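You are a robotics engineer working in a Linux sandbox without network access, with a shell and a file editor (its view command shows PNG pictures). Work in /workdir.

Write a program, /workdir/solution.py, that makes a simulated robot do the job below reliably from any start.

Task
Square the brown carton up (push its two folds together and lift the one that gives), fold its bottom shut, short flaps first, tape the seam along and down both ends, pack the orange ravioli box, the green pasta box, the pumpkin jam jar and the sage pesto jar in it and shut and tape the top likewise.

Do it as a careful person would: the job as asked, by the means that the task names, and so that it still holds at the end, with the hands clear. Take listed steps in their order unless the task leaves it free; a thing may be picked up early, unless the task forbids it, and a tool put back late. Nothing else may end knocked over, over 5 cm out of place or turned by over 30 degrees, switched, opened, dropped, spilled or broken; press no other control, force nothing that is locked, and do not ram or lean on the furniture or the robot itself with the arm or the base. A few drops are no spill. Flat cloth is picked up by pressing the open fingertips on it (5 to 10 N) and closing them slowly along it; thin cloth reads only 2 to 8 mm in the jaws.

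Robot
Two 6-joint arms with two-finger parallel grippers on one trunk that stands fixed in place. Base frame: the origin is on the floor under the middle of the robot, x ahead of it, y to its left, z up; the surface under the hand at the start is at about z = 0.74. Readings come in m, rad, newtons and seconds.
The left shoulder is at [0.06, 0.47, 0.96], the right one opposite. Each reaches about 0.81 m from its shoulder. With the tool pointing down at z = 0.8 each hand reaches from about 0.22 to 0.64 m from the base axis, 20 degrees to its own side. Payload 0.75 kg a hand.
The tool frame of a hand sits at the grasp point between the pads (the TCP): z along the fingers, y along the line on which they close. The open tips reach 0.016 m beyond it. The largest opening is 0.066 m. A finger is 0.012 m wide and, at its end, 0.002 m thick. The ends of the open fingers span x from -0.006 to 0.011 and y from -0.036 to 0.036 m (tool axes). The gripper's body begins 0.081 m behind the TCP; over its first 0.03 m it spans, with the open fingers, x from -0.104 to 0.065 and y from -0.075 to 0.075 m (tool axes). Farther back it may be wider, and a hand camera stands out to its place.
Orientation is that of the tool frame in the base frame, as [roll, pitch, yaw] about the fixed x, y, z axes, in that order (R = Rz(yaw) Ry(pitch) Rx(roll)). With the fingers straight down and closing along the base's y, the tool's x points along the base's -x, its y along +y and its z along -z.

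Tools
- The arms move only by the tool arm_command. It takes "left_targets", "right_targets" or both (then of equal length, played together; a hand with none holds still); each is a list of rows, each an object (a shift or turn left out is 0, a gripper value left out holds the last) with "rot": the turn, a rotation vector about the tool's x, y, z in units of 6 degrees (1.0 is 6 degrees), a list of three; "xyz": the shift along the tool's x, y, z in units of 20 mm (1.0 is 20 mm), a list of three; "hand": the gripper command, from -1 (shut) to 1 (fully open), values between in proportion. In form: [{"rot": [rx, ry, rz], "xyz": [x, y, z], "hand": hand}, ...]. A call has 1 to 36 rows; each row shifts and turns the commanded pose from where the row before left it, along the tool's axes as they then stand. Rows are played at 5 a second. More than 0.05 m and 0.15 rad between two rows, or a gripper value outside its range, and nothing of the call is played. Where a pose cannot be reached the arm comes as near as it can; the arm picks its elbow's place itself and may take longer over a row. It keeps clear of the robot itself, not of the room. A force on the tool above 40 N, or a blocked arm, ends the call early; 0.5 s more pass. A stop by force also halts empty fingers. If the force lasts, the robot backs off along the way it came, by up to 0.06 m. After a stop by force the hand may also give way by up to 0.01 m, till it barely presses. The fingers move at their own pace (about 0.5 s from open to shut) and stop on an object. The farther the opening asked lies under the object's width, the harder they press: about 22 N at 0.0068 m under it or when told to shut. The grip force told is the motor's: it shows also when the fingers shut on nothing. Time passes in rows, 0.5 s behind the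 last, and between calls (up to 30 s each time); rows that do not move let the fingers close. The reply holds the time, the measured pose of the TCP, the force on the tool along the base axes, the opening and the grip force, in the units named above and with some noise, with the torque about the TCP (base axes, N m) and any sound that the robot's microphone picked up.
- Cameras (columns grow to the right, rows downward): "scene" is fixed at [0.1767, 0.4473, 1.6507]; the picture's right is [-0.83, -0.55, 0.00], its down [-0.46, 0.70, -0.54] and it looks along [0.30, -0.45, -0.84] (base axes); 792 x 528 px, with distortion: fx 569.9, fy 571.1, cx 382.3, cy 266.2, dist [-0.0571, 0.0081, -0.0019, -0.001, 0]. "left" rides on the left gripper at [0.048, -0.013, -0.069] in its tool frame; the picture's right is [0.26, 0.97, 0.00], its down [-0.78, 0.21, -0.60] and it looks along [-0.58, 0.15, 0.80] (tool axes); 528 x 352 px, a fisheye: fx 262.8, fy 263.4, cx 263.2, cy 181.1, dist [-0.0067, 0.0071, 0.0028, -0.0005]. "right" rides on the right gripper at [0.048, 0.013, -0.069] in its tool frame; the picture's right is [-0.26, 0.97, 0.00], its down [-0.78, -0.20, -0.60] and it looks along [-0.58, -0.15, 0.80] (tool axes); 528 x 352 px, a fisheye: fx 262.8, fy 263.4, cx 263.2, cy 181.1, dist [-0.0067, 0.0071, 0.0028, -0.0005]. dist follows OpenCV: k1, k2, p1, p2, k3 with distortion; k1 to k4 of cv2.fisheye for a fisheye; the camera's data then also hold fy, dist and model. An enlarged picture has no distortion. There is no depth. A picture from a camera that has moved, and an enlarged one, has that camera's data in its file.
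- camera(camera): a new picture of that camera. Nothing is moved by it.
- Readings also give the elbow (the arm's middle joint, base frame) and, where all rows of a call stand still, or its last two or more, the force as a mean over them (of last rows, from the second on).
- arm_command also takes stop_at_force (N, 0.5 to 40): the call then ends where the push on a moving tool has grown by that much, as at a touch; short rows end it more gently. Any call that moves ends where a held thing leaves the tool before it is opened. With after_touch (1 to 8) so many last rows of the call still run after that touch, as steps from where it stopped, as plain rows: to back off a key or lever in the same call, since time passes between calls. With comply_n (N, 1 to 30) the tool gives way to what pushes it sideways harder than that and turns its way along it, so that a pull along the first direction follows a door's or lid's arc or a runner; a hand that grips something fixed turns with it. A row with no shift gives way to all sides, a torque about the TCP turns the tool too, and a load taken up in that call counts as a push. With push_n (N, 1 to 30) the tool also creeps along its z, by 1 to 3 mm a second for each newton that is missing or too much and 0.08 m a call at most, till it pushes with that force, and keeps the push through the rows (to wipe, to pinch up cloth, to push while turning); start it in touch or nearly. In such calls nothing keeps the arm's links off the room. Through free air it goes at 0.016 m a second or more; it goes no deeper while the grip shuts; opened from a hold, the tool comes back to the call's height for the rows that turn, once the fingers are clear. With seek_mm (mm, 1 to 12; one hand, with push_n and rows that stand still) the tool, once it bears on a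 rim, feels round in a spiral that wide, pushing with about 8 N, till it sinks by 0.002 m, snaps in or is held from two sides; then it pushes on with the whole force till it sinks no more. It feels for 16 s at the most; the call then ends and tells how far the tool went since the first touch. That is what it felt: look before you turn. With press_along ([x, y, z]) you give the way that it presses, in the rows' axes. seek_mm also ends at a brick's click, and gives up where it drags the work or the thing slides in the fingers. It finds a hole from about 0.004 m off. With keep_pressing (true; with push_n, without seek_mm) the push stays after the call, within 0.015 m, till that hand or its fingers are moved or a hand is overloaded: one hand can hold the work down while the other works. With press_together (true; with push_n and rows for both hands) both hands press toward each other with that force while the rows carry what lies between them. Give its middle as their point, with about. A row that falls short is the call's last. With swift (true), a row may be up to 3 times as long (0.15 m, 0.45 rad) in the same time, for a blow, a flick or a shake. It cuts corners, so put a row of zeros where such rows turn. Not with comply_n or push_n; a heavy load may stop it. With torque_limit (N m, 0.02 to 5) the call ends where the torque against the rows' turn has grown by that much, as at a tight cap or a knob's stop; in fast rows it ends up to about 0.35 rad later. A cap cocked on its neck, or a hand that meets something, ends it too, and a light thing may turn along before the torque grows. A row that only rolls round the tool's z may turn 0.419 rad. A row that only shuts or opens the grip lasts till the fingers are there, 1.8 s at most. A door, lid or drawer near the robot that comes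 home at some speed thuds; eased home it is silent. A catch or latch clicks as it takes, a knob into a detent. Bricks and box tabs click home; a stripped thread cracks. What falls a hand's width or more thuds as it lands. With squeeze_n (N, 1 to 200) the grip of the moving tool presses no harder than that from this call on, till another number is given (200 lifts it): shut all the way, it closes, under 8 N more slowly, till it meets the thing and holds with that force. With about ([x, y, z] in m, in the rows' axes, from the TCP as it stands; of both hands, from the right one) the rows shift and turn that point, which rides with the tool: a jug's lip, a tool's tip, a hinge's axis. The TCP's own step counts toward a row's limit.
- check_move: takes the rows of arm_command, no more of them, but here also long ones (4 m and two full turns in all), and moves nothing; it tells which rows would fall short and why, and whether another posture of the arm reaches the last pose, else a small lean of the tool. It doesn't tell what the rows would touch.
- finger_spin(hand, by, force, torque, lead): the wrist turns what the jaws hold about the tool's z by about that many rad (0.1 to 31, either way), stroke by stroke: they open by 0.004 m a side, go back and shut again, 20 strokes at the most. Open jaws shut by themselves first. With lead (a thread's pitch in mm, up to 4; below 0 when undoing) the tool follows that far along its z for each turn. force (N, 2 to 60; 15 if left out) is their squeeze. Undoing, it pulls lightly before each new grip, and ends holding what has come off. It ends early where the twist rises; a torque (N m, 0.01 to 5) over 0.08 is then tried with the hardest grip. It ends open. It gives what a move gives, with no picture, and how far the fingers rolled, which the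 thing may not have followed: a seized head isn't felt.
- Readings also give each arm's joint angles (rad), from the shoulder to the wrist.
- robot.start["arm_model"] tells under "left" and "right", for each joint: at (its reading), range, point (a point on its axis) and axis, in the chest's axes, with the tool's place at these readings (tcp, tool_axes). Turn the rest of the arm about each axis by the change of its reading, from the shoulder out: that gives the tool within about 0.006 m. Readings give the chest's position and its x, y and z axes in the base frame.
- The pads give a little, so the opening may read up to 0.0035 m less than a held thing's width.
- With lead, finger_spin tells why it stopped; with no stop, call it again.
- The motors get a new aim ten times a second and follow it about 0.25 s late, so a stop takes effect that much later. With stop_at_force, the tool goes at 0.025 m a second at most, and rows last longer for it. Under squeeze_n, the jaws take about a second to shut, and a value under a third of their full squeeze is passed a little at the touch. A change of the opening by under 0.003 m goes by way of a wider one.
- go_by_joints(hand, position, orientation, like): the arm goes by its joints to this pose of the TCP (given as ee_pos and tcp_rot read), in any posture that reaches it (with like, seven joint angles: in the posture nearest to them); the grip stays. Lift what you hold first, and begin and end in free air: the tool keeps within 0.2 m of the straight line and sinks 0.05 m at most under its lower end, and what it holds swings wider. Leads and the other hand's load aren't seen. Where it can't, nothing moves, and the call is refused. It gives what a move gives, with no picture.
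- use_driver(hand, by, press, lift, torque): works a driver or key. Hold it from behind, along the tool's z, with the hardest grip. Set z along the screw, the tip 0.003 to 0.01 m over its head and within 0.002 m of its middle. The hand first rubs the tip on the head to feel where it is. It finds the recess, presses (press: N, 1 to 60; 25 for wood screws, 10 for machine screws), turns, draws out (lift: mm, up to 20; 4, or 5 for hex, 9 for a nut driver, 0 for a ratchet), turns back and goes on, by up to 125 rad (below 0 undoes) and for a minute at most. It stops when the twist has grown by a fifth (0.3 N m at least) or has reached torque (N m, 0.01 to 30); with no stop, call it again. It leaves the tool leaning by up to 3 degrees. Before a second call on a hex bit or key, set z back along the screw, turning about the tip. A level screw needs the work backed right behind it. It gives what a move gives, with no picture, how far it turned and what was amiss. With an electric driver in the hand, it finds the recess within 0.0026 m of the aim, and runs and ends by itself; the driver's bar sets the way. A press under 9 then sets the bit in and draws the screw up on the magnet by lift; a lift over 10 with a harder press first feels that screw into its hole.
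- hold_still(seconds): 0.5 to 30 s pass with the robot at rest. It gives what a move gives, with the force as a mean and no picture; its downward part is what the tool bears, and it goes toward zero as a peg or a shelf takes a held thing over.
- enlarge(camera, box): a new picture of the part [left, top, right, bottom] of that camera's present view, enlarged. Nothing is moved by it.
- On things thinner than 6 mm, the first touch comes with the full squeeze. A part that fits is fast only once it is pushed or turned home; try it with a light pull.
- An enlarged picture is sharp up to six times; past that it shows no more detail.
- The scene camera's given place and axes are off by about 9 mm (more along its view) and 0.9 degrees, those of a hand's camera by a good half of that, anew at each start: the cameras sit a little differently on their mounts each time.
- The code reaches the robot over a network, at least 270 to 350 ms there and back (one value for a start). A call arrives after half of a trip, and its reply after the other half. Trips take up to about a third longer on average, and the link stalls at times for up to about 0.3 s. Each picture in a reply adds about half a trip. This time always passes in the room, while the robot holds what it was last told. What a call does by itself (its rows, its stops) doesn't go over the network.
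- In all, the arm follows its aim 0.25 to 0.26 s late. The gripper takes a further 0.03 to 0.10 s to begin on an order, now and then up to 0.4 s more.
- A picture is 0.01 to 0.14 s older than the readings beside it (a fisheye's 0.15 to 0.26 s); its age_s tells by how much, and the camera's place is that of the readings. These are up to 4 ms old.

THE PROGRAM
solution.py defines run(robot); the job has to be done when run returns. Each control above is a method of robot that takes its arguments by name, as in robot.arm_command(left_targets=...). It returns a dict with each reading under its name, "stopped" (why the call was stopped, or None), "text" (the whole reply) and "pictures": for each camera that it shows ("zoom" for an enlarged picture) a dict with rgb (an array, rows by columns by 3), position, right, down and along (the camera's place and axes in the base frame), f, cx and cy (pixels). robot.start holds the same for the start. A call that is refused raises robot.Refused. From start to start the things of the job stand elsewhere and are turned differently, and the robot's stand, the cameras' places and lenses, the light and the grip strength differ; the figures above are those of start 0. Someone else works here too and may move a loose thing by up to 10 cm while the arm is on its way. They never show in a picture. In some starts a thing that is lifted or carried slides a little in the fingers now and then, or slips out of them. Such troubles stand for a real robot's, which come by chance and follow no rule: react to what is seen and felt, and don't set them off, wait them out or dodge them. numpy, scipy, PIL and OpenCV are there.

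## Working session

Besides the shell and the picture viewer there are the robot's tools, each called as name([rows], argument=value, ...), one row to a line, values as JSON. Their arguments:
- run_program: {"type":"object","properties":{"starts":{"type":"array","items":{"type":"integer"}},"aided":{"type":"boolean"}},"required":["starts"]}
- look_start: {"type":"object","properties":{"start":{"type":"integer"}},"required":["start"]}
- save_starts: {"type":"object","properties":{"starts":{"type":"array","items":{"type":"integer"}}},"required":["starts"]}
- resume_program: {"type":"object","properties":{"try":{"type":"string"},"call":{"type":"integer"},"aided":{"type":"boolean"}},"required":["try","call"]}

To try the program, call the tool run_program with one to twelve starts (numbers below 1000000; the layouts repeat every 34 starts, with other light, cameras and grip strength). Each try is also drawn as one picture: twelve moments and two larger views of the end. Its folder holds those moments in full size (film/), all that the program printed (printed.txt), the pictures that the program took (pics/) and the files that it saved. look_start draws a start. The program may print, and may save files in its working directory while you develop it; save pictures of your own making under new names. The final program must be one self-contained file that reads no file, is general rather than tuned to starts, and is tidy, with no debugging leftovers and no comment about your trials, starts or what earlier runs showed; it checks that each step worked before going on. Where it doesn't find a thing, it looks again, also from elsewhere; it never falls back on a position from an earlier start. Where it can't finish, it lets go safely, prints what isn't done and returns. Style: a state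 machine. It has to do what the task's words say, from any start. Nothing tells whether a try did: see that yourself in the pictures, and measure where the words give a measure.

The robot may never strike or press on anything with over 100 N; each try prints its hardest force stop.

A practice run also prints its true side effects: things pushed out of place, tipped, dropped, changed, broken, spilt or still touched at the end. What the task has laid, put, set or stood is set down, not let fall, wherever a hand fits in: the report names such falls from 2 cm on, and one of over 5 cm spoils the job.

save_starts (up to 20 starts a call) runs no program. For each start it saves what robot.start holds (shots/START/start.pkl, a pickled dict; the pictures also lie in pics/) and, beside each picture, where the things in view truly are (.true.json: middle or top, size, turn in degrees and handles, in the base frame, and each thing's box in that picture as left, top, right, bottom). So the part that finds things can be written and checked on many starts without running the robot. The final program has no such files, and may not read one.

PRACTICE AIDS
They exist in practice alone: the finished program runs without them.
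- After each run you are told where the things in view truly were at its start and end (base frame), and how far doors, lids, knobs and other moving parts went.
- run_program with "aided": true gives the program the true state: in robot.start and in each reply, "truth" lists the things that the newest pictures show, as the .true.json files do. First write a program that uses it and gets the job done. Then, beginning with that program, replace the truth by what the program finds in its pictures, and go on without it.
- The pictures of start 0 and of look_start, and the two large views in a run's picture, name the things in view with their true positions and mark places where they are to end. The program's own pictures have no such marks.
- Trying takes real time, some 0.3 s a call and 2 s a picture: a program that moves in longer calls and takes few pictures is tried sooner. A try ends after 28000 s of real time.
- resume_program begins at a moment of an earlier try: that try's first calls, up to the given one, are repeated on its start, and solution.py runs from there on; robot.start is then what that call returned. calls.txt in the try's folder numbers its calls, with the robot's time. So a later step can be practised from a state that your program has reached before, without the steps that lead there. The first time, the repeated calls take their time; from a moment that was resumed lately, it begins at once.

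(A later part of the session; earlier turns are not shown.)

```bash
cd /workdir && sed -n 1,330p src/d_job.py
```

```text
# ----------------------------------------------------------------------------------------- the job

ROLLER = 0.012
WORK_YAW = 48                               # the carton's heading while it is shut and taped
PINCH = HEIGHT / 2 + FLAP - 0.022           # from the carton's middle to where a flap is pinched
PIVOT = 0.026                               # from the middle of an end wall toward the top, where it balances
WALL = HALF + ROLLER                        # from the carton's middle to the roller on an end wall
GUN_ROLLER = np.array([0.1415, -0.0505, 0])
BERTHS = {"orange ravioli box": (-0.004, 0.066, 22), "green pasta box": (-0.004, -0.066, 22),     # across, along, lean
          "pumpkin jam jar": (0.03, 0, 0), "sage pesto jar": (-0.035, 0, 0)}


class Job:
    """The state machine. Each state is a method that returns the name of the next one."""

    def __init__(self, robot):
        self.rig = Rig(robot)
        self.left, self.right = self.rig.arms
        self.eyes = Eyes(self.rig)
        self.state = "survey"
        self.box = None
        self.tries = {}
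        self.packed = []

    def step(self):
        self.state = getattr(self, self.state)()

    def park(self):
        self.rig.rise(CLEAR)
        self.rig.enter([resting(arm) for arm in self.rig.arms])

    def find_carton(self):
        self.box = self.eyes.carton(self.box)
        return self.box

    def work_place(self):
        return Place(at_height(self.spot, self.box.stance), WORK_YAW)

    def retry(self, what, limit):
        self.tries[what] = self.tries.get(what, 0) + 1
        if self.tries[what] > limit:
            raise Trouble(f"no success with: {what}")

    # Squaring the carton up

    def survey(self):
        self.box = Carton(Place([0.4, -0.2, 0], 0), LYING, 2)
        self.find_carton()
        self.board, self.gun = self.eyes.board_and_gun()
        self.edge = self.eyes.table_edge(self.box)
        self.spot = choose_spot(self.box, self.board, self.edge)
        return "draw_near"

    def draw_near(self):
        """Slide the flat carton to where both hands reach its folds with ease."""
        rig, flat = self.rig, self.box
        goal = choose_flat_place(rig, flat, self.board, self.edge)
        self.note("goal", goal.middle - flat.middle, goal.yaw - flat.yaw)
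        if not flat.near(goal, 0.005, 1):
            above = on_flat(flat, 0.02)
            rig.enter(raised(above, 0.92), above, on_flat(goal, 0))
            rig.reach(above, pace=0.025)
            rig.bear(on_flat(flat, 0), 9)
            ups = [arm.point[2] - aim.point[2] for arm, aim in zip(rig.arms, on_flat(flat, 0))]
            rig.insist(lambda s: [aim.moved(Z * up, -6 * Z) for aim, up in zip(on_flat(flat.toward(goal, s), 0), ups)],
                       2, 0.01, learn=0)
            rig.go(on_flat(goal, 0.03), learn=1.0)
            self.box = flat.at(goal)
            self.find_carton()
        return "square_up"

    def square_up(self):
        """The left hand is the stop; the right one pushes its fold toward it, and both bend the corners far over."""
        rig, box = self.rig, self.box
        self.retry("squaring up", 4)
        fold = at_height(box.point(0, (LENGTH + WIDTH * cos(box.corner)) / 2), TABLE)
        left, right = on_folds(fold, box.v, box.corner, 0, 0)
        beside = Aim(fold + 0.016 * box.v + 0.014 * Z, left.axes, opening=0.04), right.moved(-0.014 * box.v)
        beside = raised(beside, TABLE + 0.014)
        rig.enter(raised(beside, 0.92), beside)
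        rig.reach(lifted(beside, 0.025), pace=0.025)
        self.eyes.glance()
        rig.reach(beside)
        if box.corner < 12:
            fold, angle = self.crack(beside)
        else:
            rig.bear((beside[0].moved(-0.012 * Z), None), 8.5)
            fold, angle = self.left.point, box.corner
        if angle is None or not self.crease(fold, angle):
            rig.go([arm.aim.moved(0.03 * arm.side * box.v + 0.01 * Z) for arm in rig.arms], pace=SLOW)
        self.find_carton()
        return "stand_up" if self.box.corner > 65 else "square_up"

    def crack(self, beside):
        """Push the flat carton's folds together and lift the right one; the left fold, and the angle it gave by."""
        rig, v = self.rig, self.box.v
        rig.bear(lifted(beside, -0.012), 8.5)
        left, right = (Aim(arm.point, aim.axes) for arm, aim in zip(rig.arms, beside))
        floor = right.point[2]
        rig.go((left.moved(NONE, -5 * Z), right.moved(0.0025 * Z)), pace=SLOW)
        right = right.moved(v * ((left.point - right.point) @ v - 0.378) + 0.0025 * Z)
        rig.go((None, right.moved(-0.008 * v)), pace=SLOW, learn=0.7)
        rig.go((None, right.moved(NONE, 5 * v)), pace=SLOW, learn=0.5)
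        rig.bear((None, right.moved(-0.002 * Z, 5 * v)), 7)
        self.note("planted", self.right.point[2] - floor, (self.left.point - self.right.point) @ v)
        if self.right.point[2] > floor + 0.006:
            return None, None
        right = Aim(at_height(right.point, self.right.point[2] + 0.001), right.axes)
        rig.go((left.moved(NONE, -9 * v - 6 * Z), right.moved(NONE, 14 * v)), pace=SLOW)
        push = np.clip(14 + 0.9 * (21 + self.right.force @ v), 10, 28)
        rig.go((None, right.moved(NONE, push * v)), pace=SLOW)
        self.note("span", push, self.left.point - left.point, self.right.point - right.point, self.left.force, self.right.force)
        span = (self.left.point - self.right.point) @ v
        right = right.moved(v * ((self.right.point - right.point) @ v))

        def lifting(height, force):
            aim = right.moved(Z * height + v * (span - np.sqrt(span ** 2 - height ** 2)))
            return aim.moved(NONE, force * unit(left.point - aim.point))
        rig.go(*[(None, lifting(height, push)) for height in (0.03, 0.06, 0.09)], pace=0.004)
        for more in range(1, 5):
            given = span - norm(self.left.point - self.right.point)
            self.note("given", given, self.right.point[2] - floor, self.left.force, self.right.force)
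            if given > 0.012 + 0.002 * more:
                return at_height(self.left.point, left.point[2] + 0.001), 40 + 3 * more
            if more == 4 or not rig.go((left.moved(NONE, -(9 + 3 * more) * v - 6 * Z),
                                        lifting(0.09 + 0.005 * more, push + 5 * more)), pace=0.004):
                break
        rig.go(*[(left, lifting(*step)) for step in ((0.05, 12), (0.005, 10), (0.005, -10))], pace=SLOW)
        return None, None

    def crease(self, fold, angle):
        """Bend the corners far past square and keep them there, so that they spring back to about square."""
        rig, v = self.rig, self.box.v

        def opening(s):
            now = mix(angle, 138, s)
            return on_folds(fold, v, now, 53 * ramp(now, 50, 138), 3)
        if not (rig.go(opening(0), pace=SLOW) and rig.follow(lambda s: opening(0.55 * s), 0.012)
                and rig.insist(lambda s: opening(0.55 + 0.45 * s), 2, 0.012, learn=0.5)):
            return False
        self.note("deep", norm(self.left.point - self.right.point))
        rig.wait(100)
        rig.insist(lambda s: on_folds(fold, v, mix(138, 101, s), mix(53, 12, s), 2 * (1 - s)), 2, 0.01, learn=0.7)
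        rig.go((self.left.aim.moved(0.018 * v - 0.004 * Z), None), pace=0.004)
        rig.go((self.left.aim.moved(0.02 * v + 0.03 * Z), self.right.aim.moved(-0.03 * v)), pace=SLOW)
        rig.go((self.left.aim.moved(0.02 * v + 0.04 * Z), self.right.aim.moved(-0.02 * v + 0.04 * Z)), learn=1.0)
        self.box = Carton(Place(fold - v * (HALF + 0.02), self.box.yaw), LYING, 78)
        return True

    def stand_up(self):
        """Lift the carton by its upper bottom flap, and stand it on its top flaps."""
        rig = self.rig
        box, goal = self.box, Place(at_height(self.spot - 0.03 * Y, ON_FLAPS), 15)
        top = WIDTH * sin(box.corner) + CARD
        grasp = Place(at_height(box.point(-PINCH, -WIDTH / 2 * cos(box.corner)), TABLE + top), box.yaw)
        end = Place(goal.point(WIDTH / 2, 0, PINCH), goal.yaw)

        def swung(s, slant):
            tilt = mix(15, 93, s)
            height = max(top + 0.018, 0.231 * sin(tilt - 6) + top * cos(tilt - 6) + 0.004 * s)
            place = Place(at_height(mix(grasp.middle, end.middle, s), TABLE + height), mix(box.yaw, end.yaw, ramp(s, 0.5, 1)))
            return by_flap(place, tilt, slant)
        slant = max(range(0, 31, 6), key=lambda slant: self.right.room([swung(s, slant)[1] for s in np.linspace(0, 1, 9)]))
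        before = by_flap(Place(grasp.point(-0.045, 0, 0.012), box.yaw), 15, slant, OPEN)
        rig.enter(lifted(before, 0.1), before, *samples(lambda s: swung(s, slant)))
        rig.reach(before, pace=0.025)
        rig.reach(by_flap(Place(grasp.point(up=0.004), box.yaw), 15, slant, OPEN))
        self.note("astride", slant)
        rig.go(by_flap(Place(grasp.point(0.003, 0, 0.018), box.yaw), 15, slant, 0.0), pace=0.003)
        self.pinch()
        rig.follow(lambda s: swung(0.5 * s, slant), learn=0.7)
        self.note("half", self.right.opening)
        rig.follow(lambda s: swung(0.5 + 0.5 * s, slant), learn=0.7)
        self.note("swung", self.right.opening)
        self.set_down(by_flap(end, 90, slant))
        self.box = Carton(goal, ON_FLAPS, box.corner)
        return "true_up"

    def true_up(self):
        """Hold the far flap and push the near wall along, a little past square, for the corners spring back."""
        rig = self.rig
        box = self.find_carton()
        if box.corner > 87:
            return "line_up"
        self.retry("square", 3)
        far = Place(box.point(WIDTH / 2 * sin(box.corner), -WIDTH / 2 * cos(box.corner)), box.yaw)
        grasp = by_flap(Place(far.point(0, -0.04, PINCH), far.yaw), 90, 0, OPEN)[1]
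        beside = on_near_corner(far, box.corner, 0.03)[0]
        rig.enter((beside.moved(0.14 * Z + 0.02 * far.v), grasp.moved(0.07 * Z)), (beside, grasp))
        rig.reach((beside, grasp.moved(0.04 * Z)), (beside, grasp), pace=0.025)
        self.pinch()
        rig.insist(lambda s: on_near_corner(far, mix(box.corner - 10, 101, s)), 2, SLOW)
        self.note("pushed")
        rig.go(on_near_corner(far, 80, 0.02), pace=SLOW)
        self.note("left off")
        rig.grip(self.right, 0.04)
        self.box = Carton(Place(far.point(-WIDTH / 2), far.yaw), ON_FLAPS, 94)
        return "true_up"

    def pinch(self):
        self.rig.grip(self.right, 0.0, 3)
        self.note("pinched", self.right.opening)

    def set_down(self, pair):
        self.rig.go(lifted(pair, -0.003), pace=SLOW)
        self.note("down")
        self.rig.grip(self.right, 0.04)
        self.rig.rise(CLEAR)

    def shift(self, goal):
        """Move the standing carton to a goal by its near flap, unless it stands there."""
        rig = self.rig
        box = self.find_carton()
        if box.near(goal, 0.015, 6):
            return
        grasp, end = (by_flap(Place(place.point(-WIDTH / 2, 0, PINCH), place.yaw), 90, 0) for place in (box, goal))
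        rig.enter((None, grasp[1].moved(0.07 * Z).opened(OPEN)), end)
        rig.reach(lifted(grasp, 0.04), grasp)
        self.pinch()
        rig.go(lifted(grasp, 0.018), lifted(end, 0.018), pace=0.01, learn=1.0)
        self.set_down(end)
        self.box = box.at(goal)
        self.find_carton()

    def line_up(self):
        self.shift(self.work_place())
        return "fold_short_flaps"

    # Shutting one end

    def fold_short_flaps(self):
        rig, box = self.rig, self.box
        deepest = 140
        outside = on_short_flaps(box, 0, 0.028)
        rig.enter(raised(outside), outside, *samples(lambda s: on_short_flaps(box, deepest * s, 0), 36))
        rig.reach(outside, pace=0.025)
        rig.insist(lambda s: on_short_flaps(box, 70 * ramp(s, 0.2, 1), mix(0.028, 0.004, ramp(s, 0, 0.3))), 2, 0.008)
        self.note("squared")
        if not rig.insist(lambda s: on_short_flaps(box, mix(70, deepest, s), 0.004), 3, 0.009):
            self.note("jam")
            raise Trouble("short flaps jam")
        self.note("bent")
        rig.wait(10)
        rig.follow(lambda s: on_short_flaps(box, mix(deepest, 92, s), 0.004 + 0.02 * s * s), 0.012, learn=1.0)
        box.flaps[2:] = 80
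        return "fold_long_flaps"

    def fold_long_flaps(self):
        """The short flaps spring up and would jam the long ones, so the right hand holds them down at first."""
        rig = self.rig
        box = self.find_carton()
        if box.flaps[2:].min() < 68:
            self.retry("short flaps", 2)
            return "fold_short_flaps"

        def outside(hand, angle, side):
            return [aim and aim.moved(side * 0.04 * ramp(-angle, 5, 55) * box.u) for aim in hand(box, angle - 15, 0.018)]

        def fold(hand, angle):
            def path(s):
                now = mix(angle - 15, 90, s)
                return hand(box, now, mix(0.018, 0.004, ramp(now, angle, 35)))
            if not (rig.go(path(0), pace=0.009) and rig.insist(path, 6, 0.009) and rig.bear(path(1), 12)):
                raise Trouble("a long flap jams")
        start = outside(on_far_flap, min(0, box.flaps[1]), 1)[0], between_short_flaps(box, 0.035, 0.03)
        rig.enter(raised(start), start, (on_far_flap(box, 90, 0)[0], start[1]))
        rig.reach(start, pace=0.025)
        rig.go((None, between_short_flaps(box, -0.008, 0.03)), pace=SLOW, learn=1.0)
        rig.grip(self.right, OPEN)
        rig.go((None, between_short_flaps(box, -0.022, OPEN)), pace=0.004, learn=0.5)
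        self.note("held", self.right.opening)
        fold(on_far_flap, min(0, box.flaps[1]))
        self.note("far", self.left.point - on_far_flap(box, 90, 0.004)[0].point)
        rig.grip(self.right, 0.03)
        rig.go((None, between_short_flaps(box, 0.11, 0.03)), learn=1.0)
        near = outside(on_near_flap, min(0, box.flaps[0]), -1)
        rig.reach(raised(near, self.right.aim.point[2]), near, pace=0.025)
        fold(on_near_flap, min(0, box.flaps[0]))
        self.note("near", self.right.point - on_near_flap(box, 90, 0.004)[1].point)
        return "hold_flaps"

    def hold_flaps(self):
        """The left hand takes over both long flaps, so that the right one is free for the tape gun."""
        rig, box = self.rig, self.box
        rig.follow(lambda s: on_far_flap(box, mix(90, 40, s), 0.004 + 0.02 * s * s), 0.012, learn=1.0)
        above = astride_seam(box, 45, 0.015)
        rig.reach(lifted((self.left.aim, None), 0.025), lifted(above, 0.03), above)
        self.note("above")
        rig.insist(lambda s: astride_seam(box, mix(45, 90, s), mix(0.015, 0.007, ramp(s, 0, 0.3))), 3, SLOW)
        rig.bear(astride_seam(box, 90, 0.007), 14)
        rig.go((None, self.right.aim.moved(0.04 * Z)), pace=0.01, learn=1.0)
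        box.flaps[:] = 90
        self.box = self.eyes.carton(box, [self.right])
        if self.box.flaps[:2].min() < 78:
            raise Trouble("the long flaps are not shut")
        return "fetch_gun"

    def fetch_gun(self):
        rig, right = self.rig, self.right
        gun = self.eyes.gun(self.gun)
        grip = on_gun(right, gun)
        rig.swing((None, right.solve(grip.moved(0.16 * Z), ROLLED_OVER)), (None, grip.opening))
        rig.reach((None, grip.moved(0.07 * Z)), pace=0.025)
        self.eyes.snap("right")
        rig.reach((None, grip))
        rig.grip(right, 0.0, 5)
        rig.go((None, grip.moved(0.26 * Z).opened(None)), learn=1.0)
        self.eyes.snap("right")
        self.note("gun up", right.opening)
        return "tape_start"

    def at_seam(self, along, up, rake):
        """The right hand's aim for a station of the roller. The gun sags in the jaws as it is raked."""
        return self.hold.aim(self.box, along, up, rake).moved(self.box.v * 0.006 * ramp(rake, -20, 18) + Z * 0.013 * ramp(rake, 18, 55))

    def dabs(self, stations, normal, stand_off):
        """Press the roller on one face at each station till tape is heard to come off the roll; how often it did."""
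        rig, reached, count = self.rig, stand_off - 0.004, 0
        most = 0.014 if normal[2] else 0.012
        for station in stations:
            aim = self.at_seam(*station)
            heard = rig.sounds.count("rip")
            rig.reach((None, aim.moved(normal * stand_off)), within=0.005)
            for off in np.arange(min(reached + 0.002, stand_off - 0.004), -most, -0.003):
                if rig.sounds.count("rip") > heard:
                    break
                rig.go((None, aim.moved(normal * max(off, 0), normal * 800 * min(off, 0))), pace=SLOW)
            stuck = rig.sounds.count("rip") > heard
```

```bash
cd /workdir && sed -n 331,640p src/d_job.py; cat o
```

```text
            self.note(str([round(x * 1000) if abs(x) < 1 else round(x) for x in station]) + f" {int(stuck)}{'SNAP' * rig.sounds.count('snap')}", off)
            if stuck:
                count, reached = count + 1, off + 0.003
            stand_off = min(stand_off, max(reached, 0) + 0.016)
            rig.go((None, aim.moved(normal * stand_off)), pace=0.01)
        return count

    def tape_start(self):
        rig, box = self.rig, self.box
        self.hold = self.eyes.gun_in_hand()
        self.right.work_at(self.hold.roller)
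        rig.enter(*[(None, self.at_seam(*station)) for station in (
            (-WALL - 0.04, 0.07, 0), (-WALL, -0.05, -38), (0, 0, 18), (WALL, 0, 55))])
        rig.reach((None, self.at_seam(-0.07, 0.045, 10)))
        self.eyes.snap("left")
        self.hold = self.eyes.gun_in_hand()
        self.right.work_at(self.hold.roller)
        rig.travel((None, self.at_seam(-WALL - 0.03, 0.035, -20)))
        self.eyes.snap("left")
        rig.sounds = ""
        if not self.dabs([(-WALL, up, -38) for up in (-0.048, -0.028, -0.008)], -box.v, 0.028):
            raise Trouble("no tape sticks to the first end wall")
        rig.travel((None, self.at_seam(-WALL - 0.012, 0.03, -15)), (None, self.at_seam(-0.1, 0.033, 15)))
        self.eyes.snap("left")
        if self.dabs([(along, ROLLER, 18) for along in (-0.098, -0.072, -0.046, -0.02)], Z, 0.02) < 3:
            raise Trouble("no tape sticks to the flaps")
        self.eyes.snap("left")
        return "hold_beside"

    def hold_beside(self):
        rig, box = self.rig, self.box
        rig.go((self.left.aim.moved(0.05 * Z), None), pace=0.012, learn=1.0)
        rig.reach(beside_seam(box, 0.05), beside_seam(box, 0.015))
        rig.bear(beside_seam(box, 0.004), 16)
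        return "tape_end"

    def tape_end(self):
        rig = self.rig
        self.dabs([(along, ROLLER, 18) for along in (0.014, 0.048, 0.076, 0.096, 0.112)], Z, 0.018)
        self.eyes.snap("left")
        rig.travel((None, self.at_seam(WALL + 0.028, 0.025, 50)))
        self.dabs([(WALL, up, 55) for up in (-0.004, -0.026, -0.048)], self.box.v, 0.028)
        return "cut"

    def cut(self):
        self.rig.travel(*[(None, self.at_seam(*station)) for station in (
            (WALL + 0.03, -0.04, 52), (WALL + 0.035, 0.03, 35), (WALL + 0.035, 0.11, 20))])
        self.note("cut")
        return "return_gun"

    def return_gun(self):
        """The gun hangs nose down in the jaws, and swings level as the nose comes to bear on the table."""
        rig, right, grip = self.rig, self.right, on_gun(self.right, self.gun)
        rig.go((self.left.aim.moved(0.05 * Z), None), pace=0.012, learn=1.0)
        rig.rise(CLEAR, [self.left])
        rig.enter((resting(self.left), None))
        rig.rise(CLEAR - 0.03, [right])
        right.work_at(TIP)
        rig.swing((None, right.solve(grip.moved(0.33 * Z), ROLLED_OVER)))
        self.note("over")
        rig.reach((None, grip.moved(0.17 * Z + 0.05 * self.gun.u).opened(None)))
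        rig.go((None, grip.moved(0.1 * Z + 0.025 * self.gun.u).opened(None)), pace=0.01)
        self.note("nose")
        rig.go((None, grip.moved(0.04 * Z + 0.004 * self.gun.u).opened(None)), (None, grip.opened(None)), pace=0.01)
        self.note("laid")
        rig.grip(right, 0.05)
        rig.go((None, grip.moved(0.08 * Z)), learn=1.0)
        self.eyes.gun(self.gun)
        self.find_carton()
        return "turn_over" if self.box.stance == ON_FLAPS else None

    def slide(self, goal):
        """Take the carton between both hands, and bring it to a goal."""
        rig = self.rig
        box = self.find_carton()
        if box.near(goal, 0.012, 5):
            return
        wide = on_ends(box, 0.03)
        rig.enter(raised(wide), wide, *samples(lambda s: on_ends(box.toward(goal, s))))
        rig.reach(wide, on_ends(box, 0.018), pace=0.025)
        rig.go(on_ends(box), on_ends(box, -0.003, 10), pace=SLOW)
        gap = (self.left.point - self.right.point) @ box.v / 2 - HALF - 0.004
        self.note("clamped", gap)

        def carried(s):
            place = box.toward(goal, ramp(s, 0.1, 0.9))
            return on_ends(Place(place.point(up=0.012 * min(ramp(s, 0, 0.1), 1 - ramp(s, 0.9, 1))), place.yaw), gap, 10)
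        if not rig.insist(carried, 3, 0.01, learn=0.6):
            raise Trouble("sliding stopped")
        self.note("slid")
        rig.go(on_ends(goal, gap), on_ends(goal, gap + 0.025), pace=SLOW, learn=1.0)
        self.box = box.at(goal)
        self.find_carton()

    def turn_over(self):
        """Take the carton between two fingertips, and roll both hands half a turn."""
        rig = self.rig
        goal = choose_packing_place(self.gun, self.board, self.edge)
        self.slide(Place(at_height(goal.middle, ON_FLAPS), goal.yaw))
        box = self.box
        first, last = Place(box.point(up=-PIVOT), box.yaw), Place(goal.point(up=PIVOT - 0.002), goal.yaw)

        def rolled(s, gap, force=SQUEEZE):
            place, high = first.toward(last, ramp(s, 0.15, 0.85)), min(ramp(s, 0, 0.15), 1 - ramp(s, 0.85, 1))
            return on_pivots(Place(at_height(place.middle, mix(place.middle[2], 0.91, high)), place.yaw),
                             180 * ramp(s, 0.1, 0.87), gap, force)
        wide = rolled(0, 0.03, 0)
        self.park()
        rig.enter(raised(rolled(0, 0.07, 0), 0.9), wide, *samples(lambda s: rolled(s, 0), 24))
        rig.reach(wide, rolled(0, 0.018, 0), pace=0.025)
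        rig.go(rolled(0, 0, 0), rolled(0, -0.003), pace=SLOW)
        gap = (self.left.point - self.right.point) @ box.v / 2 - HALF - 0.001
        self.note("clamped", gap, self.left.force, self.right.force)
        for part in range(4):
            if not rig.follow(lambda s: rolled((part + s) / 4, gap), 0.012, learn=0.6):
                raise Trouble("turning stopped")
            self.note("rolled", norm(self.left.point - self.right.point))
        rig.go(rolled(1, gap, 0), rolled(1, gap + 0.025, 0), pace=SLOW, learn=1.0)
        self.box = Carton(goal, UPRIGHT)
        return "spread_flaps"

    def spread_flaps(self):
        """The hand is wider than the carton, so the long flaps are bent out of its way."""
        rig = self.rig
        box = self.find_carton()
        inside = in_long_flaps(box, 0, 0.022)
        rig.enter(raised(inside), inside, *samples(lambda s: in_long_flaps(box, 95 * s, 0)))
        rig.reach(lifted(inside, 0.04), inside, pace=0.025)
        rig.insist(lambda s: in_long_flaps(box, 100 * ramp(s, 0.1, 1), mix(0.022, 0.002, ramp(s, 0, 0.2))), 4, 0.009)
        self.note("spread")
        rig.wait(4)
        rig.follow(lambda s: in_long_flaps(box, mix(100, 50, s), 0.002 + 0.02 * s * s), 0.012, learn=1.0)
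        box.flaps[:2] = -55
        return "next_good"

    # Packing

    def next_good(self):
        waiting = [name for name in BERTHS if name not in self.packed]
        if not waiting:
            self.slide(self.work_place())
            return "fold_short_flaps"
        self.find_carton()
        self.goods = self.eyes.goods(waiting, self.board)
        self.good = self.goods[waiting[0]]
        self.retry(waiting[0], 7)
        return "pack" if packing_grasp(self.right, self.good, self.box)[0] < 0.03 else "bring_near"

    def pick(self, arm, choose):
        """Grip the good that is due, looking at it on the way down; the grasp, or None if it was missed."""
        rig, grasp = self.rig, choose(self.good)
        rig.enter(rig.only(arm, raised([grasp.moved(-0.1 * grasp.axes[:, 2])], 0.99)[0]), rig.only(arm, grasp))
        for back in (0.1, 0.045):
            rig.reach(rig.only(arm, grasp.moved(-back * grasp.axes[:, 2])), pace=0.025)
            self.good = self.eyes.good(self.good, arm)
            grasp = choose(self.good)
        rig.reach(rig.only(arm, grasp.moved(-0.03 * grasp.axes[:, 2])), within=0.002)
        rig.go(rig.only(arm, grasp), pace=SLOW)
        rig.grip(arm, 0.0, 5)
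        self.note("gripped", arm.opening)
        if abs(arm.opening - self.good.size[1]) > 0.007:
            rig.grip(arm, OPEN)
            return None
        return grasp.opened(None)

    def bring_near(self):
        """The left hand sets the good down where the right one gets at it."""
        rig, left = self.rig, self.left
        grasp = self.pick(left, lambda good: fetching_grasp(left, good, self.box)[1])
        if grasp:
            others = [good for name, good in self.goods.items() if name != self.good.name]
            goal, release = choose_relay(rig, self.good, grasp, others, self.box, self.board, self.edge)
            self.note("relay", goal.middle, goal.yaw)
            if rig.go((grasp.moved(0.075 * Z), None), (release.moved(0.08 * Z), None), learn=1.0):
                rig.reach((release.moved(0.02 * Z), None))
                rig.go((release.moved(-0.002 * Z), None), pace=0.004)
            rig.grip(left, OPEN)
            rig.go((left.aim.moved(-0.05 * left.aim.axes[:, 2]), None), learn=1.0)
        return "next_good"

    def pack(self):
        rig, right = self.rig, self.right
        grasp = self.pick(right, lambda good: packing_grasp(right, good, self.box)[1])
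        if not grasp:
            return "next_good"
        berth = in_carton(self.box, self.good, *BERTHS[self.good.name])
        entry = berth.moved(-self.box.v * self.box.local(berth.point - 0.09 * berth.axes[:, 2])[1])
        above = raised([entry], 0.99)[0]
        if rig.go((None, raised([grasp], 0.99)[0]), learn=1.0) and rig.swing((None, right.solve(above, right.planned))):
            rig.reach((None, above.moved(-0.03 * Z)))
            self.eyes.snap("right")
            rig.go((None, entry.moved(0.015 * Z)), (None, berth.moved(0.008 * Z)), (None, berth), pace=0.01)
            self.note("in")
            self.packed.append(self.good.name)
        rig.grip(right, OPEN)
        rig.go((None, berth.moved(-0.04 * berth.axes[:, 2])), (None, entry.moved(0.07 * Z)), pace=0.01, learn=1.0)
        self.note("out")
        return "next_good"


def outline(place, half_u, half_v):
    return np.array([place.point(a * half_u, b * half_v) for a, b in ((1, 1), (-1, 1), (-1, -1), (1, -1))])


def gap_between(one, other):
    """Width of the widest strip along a side that parts two rectangles; below zero where they overlap."""
    normals = [unit(level(corners[0] - corners[k])) for corners in (one, other) for k in (1, 3)]
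    return max(max((one @ n).min() - (other @ n).max(), (other @ n).min() - (one @ n).max()) for n in normals)


def choose_spot(flat, board, edge):
    """Where to work on the standing carton: off the board, on the table, and in reach of both hands."""
    def cost(spot):
        gap = gap_between(outline(Place(spot, WORK_YAW), WIDTH / 2 + CARD, HALF), outline(board, 0.1, 0.15))
        return (norm(spot - [np.clip(flat.middle[0] + 0.03, 0.35, 0.385), -0.13, TABLE]) + 10 * max(0, 0.02 - gap)
                + 5 * max(0, edge + 0.085 - spot[0]) + 3 * max(0, norm(spot[:2] - [0.06, 0.47]) - 0.7))
    return min((np.array([x, y, TABLE]) for x in np.arange(0.335, 0.42, 0.01) for y in np.arange(-0.2, -0.1, 0.01)),
               key=cost)


def choose_flat_place(rig, flat, board, edge):
    """The nearest place for the flat carton at which both hands get at its folds, and it can rise past the robot."""
    def cost(place):
        corners = outline(place, 0.126, 0.185)
        gap = gap_between(corners, outline(board, 0.1, 0.15))
        room = gap_between(outline(Place(place.point(0, 0.185), place.yaw), 0.02, 0.02), outline(board, 0.1, 0.15))
        left = rig.left.stretch(Aim(at_height(place.point(0, 0.2), TABLE), leaning(place.v, 19)))
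        right = rig.right.stretch(Aim(at_height(place.point(0, -0.2), TABLE), leaning(-place.v, 15)))
        return (norm(place.middle - flat.middle) + 0.002 * abs(place.yaw - flat.yaw) + 5 * max(0, left - 0.545)
                + 2 * max(0, 0.3 - right) + 0.015 * max(0, place.yaw - 18) + 6 * max(0, 0.02 - gap, 0.015 - room)
                + 3 * max(0, edge + 0.07 - place.middle[0]) + 6 * max(0, 0.19 - corners[:, 0].min()))
    others = [Place(flat.middle + [x, y, 0], flat.yaw + yaw) for x in np.arange(-0.09, 0.061, 0.015)
              for y in np.arange(-0.03, 0.121, 0.015) for yaw in range(-24, 31, 6)]
    best = min(others, key=cost)
    return best if cost(best) < cost(flat) - 0.04 else flat


def choose_packing_place(gun, board, edge):
    """Where to fill the carton: square to both hands, and far enough right to leave room beside it."""
    def cost(place):
        carton = outline(place, WIDTH / 2 + CARD, HALF)
        return (norm(level(place.middle - [0.385, -0.215, 0])) + 5 * max(0, edge + 0.075 - place.middle[0])
                + 10 * max(0, 0.035 - gap_between(carton, outline(gun, 0.154, 0.063)))
                + 10 * max(0, 0.03 - gap_between(carton, outline(board, 0.1, 0.15))))
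    return min((Place([x, y, UPRIGHT], 8) for x in np.arange(0.365, 0.43, 0.01) for y in np.arange(-0.235, -0.12, 0.01)),
               key=cost)


def crowding(aim, box):
    """How far a hand comes into the room that the open carton needs."""
    points = box.local(hand_corners(aim))
    across = WIDTH / 2 + 0.02 + FLAP * (points[:, 2] > 0)
    inside = np.minimum(across - np.abs(points[:, 0]), HALF + 0.02 - np.abs(points[:, 1]))
    return max(0, inside.max())


def grip_sides(arm, good):
    """The level directions to which the hand's camera may point when it grips a good."""
    if good.round:
        return [turn(Z, yaw) @ unit(level(arm.shoulder - good.middle)) for yaw in (0, 30, -30)]
    return [good.u, -good.u]


def packing_grasp(arm, good, box):
    """What speaks against the right hand's taking a good as it stands, and the best grasp."""
    def cost(aim):
        roll = abs(arm.postures(aim)[0][5])
        return 10 * max(0, arm.stretch(aim) - 0.59) + 2 * crowding(aim, box) + 0.003 * roll + max(0, roll - 2.6)
    best = min((on_good(good, side, PACKING_LEAN) for side in grip_sides(arm, good)), key=cost)
    return cost(best), best


def fetching_grasp(arm, good, box):
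    """What speaks against a hand's fetching a good, and its grasp: as upright as its reach and the carton allow."""
    def cost(option):
        side, lean, sideways = option
        aim = on_good(good, *option)
        return (max(0, arm.stretch(aim) - 0.575) + 2 * crowding(aim, box) + 0.00005 * lean + 0.0003 * abs(sideways)
                + 0.00004 * sideways ** 2 - 0.002 * side @ unit(arm.shoulder - good.middle))
    best = min(((side, lean, sideways) for side in grip_sides(arm, good) for lean in range(0, 41, 5)
                for sideways in range(-28, 29, 4)), key=cost)
    return cost(best), on_good(good, *best)


def choose_relay(rig, good, grasp, others, box, board, edge):
    """A free place for a good that both hands reach, and the left hand's aim for setting it down there."""
    def option(x, y, spin):
        on_board = np.all(np.abs(board.local([x, y, 0])[:2]) < [0.1, 0.15])
        goal = Good(good.name, [x, y, TABLE + BOARD * on_board + good.size[2] / 2], good.yaw + spin)
        return goal, Aim(goal.middle + turn(Z, spin) @ (grasp.point - good.middle), turn(Z, spin) @ grasp.axes)

    def cost(candidate):
        goal, release = candidate
        corners = outline(goal, *good.size[:2] / 2)
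        clear_of_rim = max(gap_between(corners, outline(board, 0.1, 0.15)),
                           ([0.1, 0.15] - np.abs(board.local(corners)[:, :2])).min())
        nearest = min([gap_between(corners, outline(other, *other.size[:2] / 2)) for other in others] + [1])
        return (3 * max(0, rig.right.stretch(on_good(goal, -Y, 0)) - 0.565) + packing_grasp(rig.right, goal, box)[0]
                + 4 * max(0, rig.left.stretch(release) - 0.575) + 4 * crowding(release, box)
                + 0.8 * max(0, 0.012 - clear_of_rim) + 6 * max(0, 0.035 - nearest)
                + 6 * max(0, edge + 0.04 - goal.middle[0]) + 0.05 * abs(goal.middle[0] - 0.36)
                + 0.02 * max(0, abs(rig.left.postures(release)[0][5]) - 1.2))
    return min((option(x, y, spin) for x in np.arange(0.28, 0.43, 0.02) for y in np.arange(-0.03, 0.11, 0.02)
                for spin in range(-90, 91, 30)), key=cost)
#!/bin/bash
# o RUN [from-pattern] [lines] [width]
for d in runs/$1*; do echo "--- $d"; tr -s ' ' < $d/out.txt | sed 's/\[ /[/g; s/\. / /g; s/\.\]/]/g; s/ e \[.*//; s/the force on the tool passed its limit at//; s/(the readings.*//; s/stopped in //' | awk -v p="${2:-.}" '$0~p{f=1} f' | grep -v "survey done\|draw_near done\|goal .0 0 0\|^ ! [0-9]* ..heard: rip.. $" | cut -c1-${4:-130} | head -${3:-30}; done
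```

```bash
cd /workdir && ./mk -t && timeout 100 python3 dev/fake.py 0 5 | tail -5
```

```text
FAKE 0 left flip 371 [ 1.17  0.31  1.2  -0.02  1.18  0.05]
FAKE 0 done 1579 s 817 calls == return_gun done [941] 1579s  lw=2 | [ 490 -212  746] -7 t
FAKE 5 left flip 357 [ 0.84  0.5   1.86 -1.07 -0.63  2.3 ]
FAKE 5 left flip 367 [ 1.17  0.31  1.2  -0.02  1.18  0.05]
FAKE 5 done 1569 s 812 calls == return_gun done [936] 1569s  lw=2 | [ 316 -190  746] -17 
```

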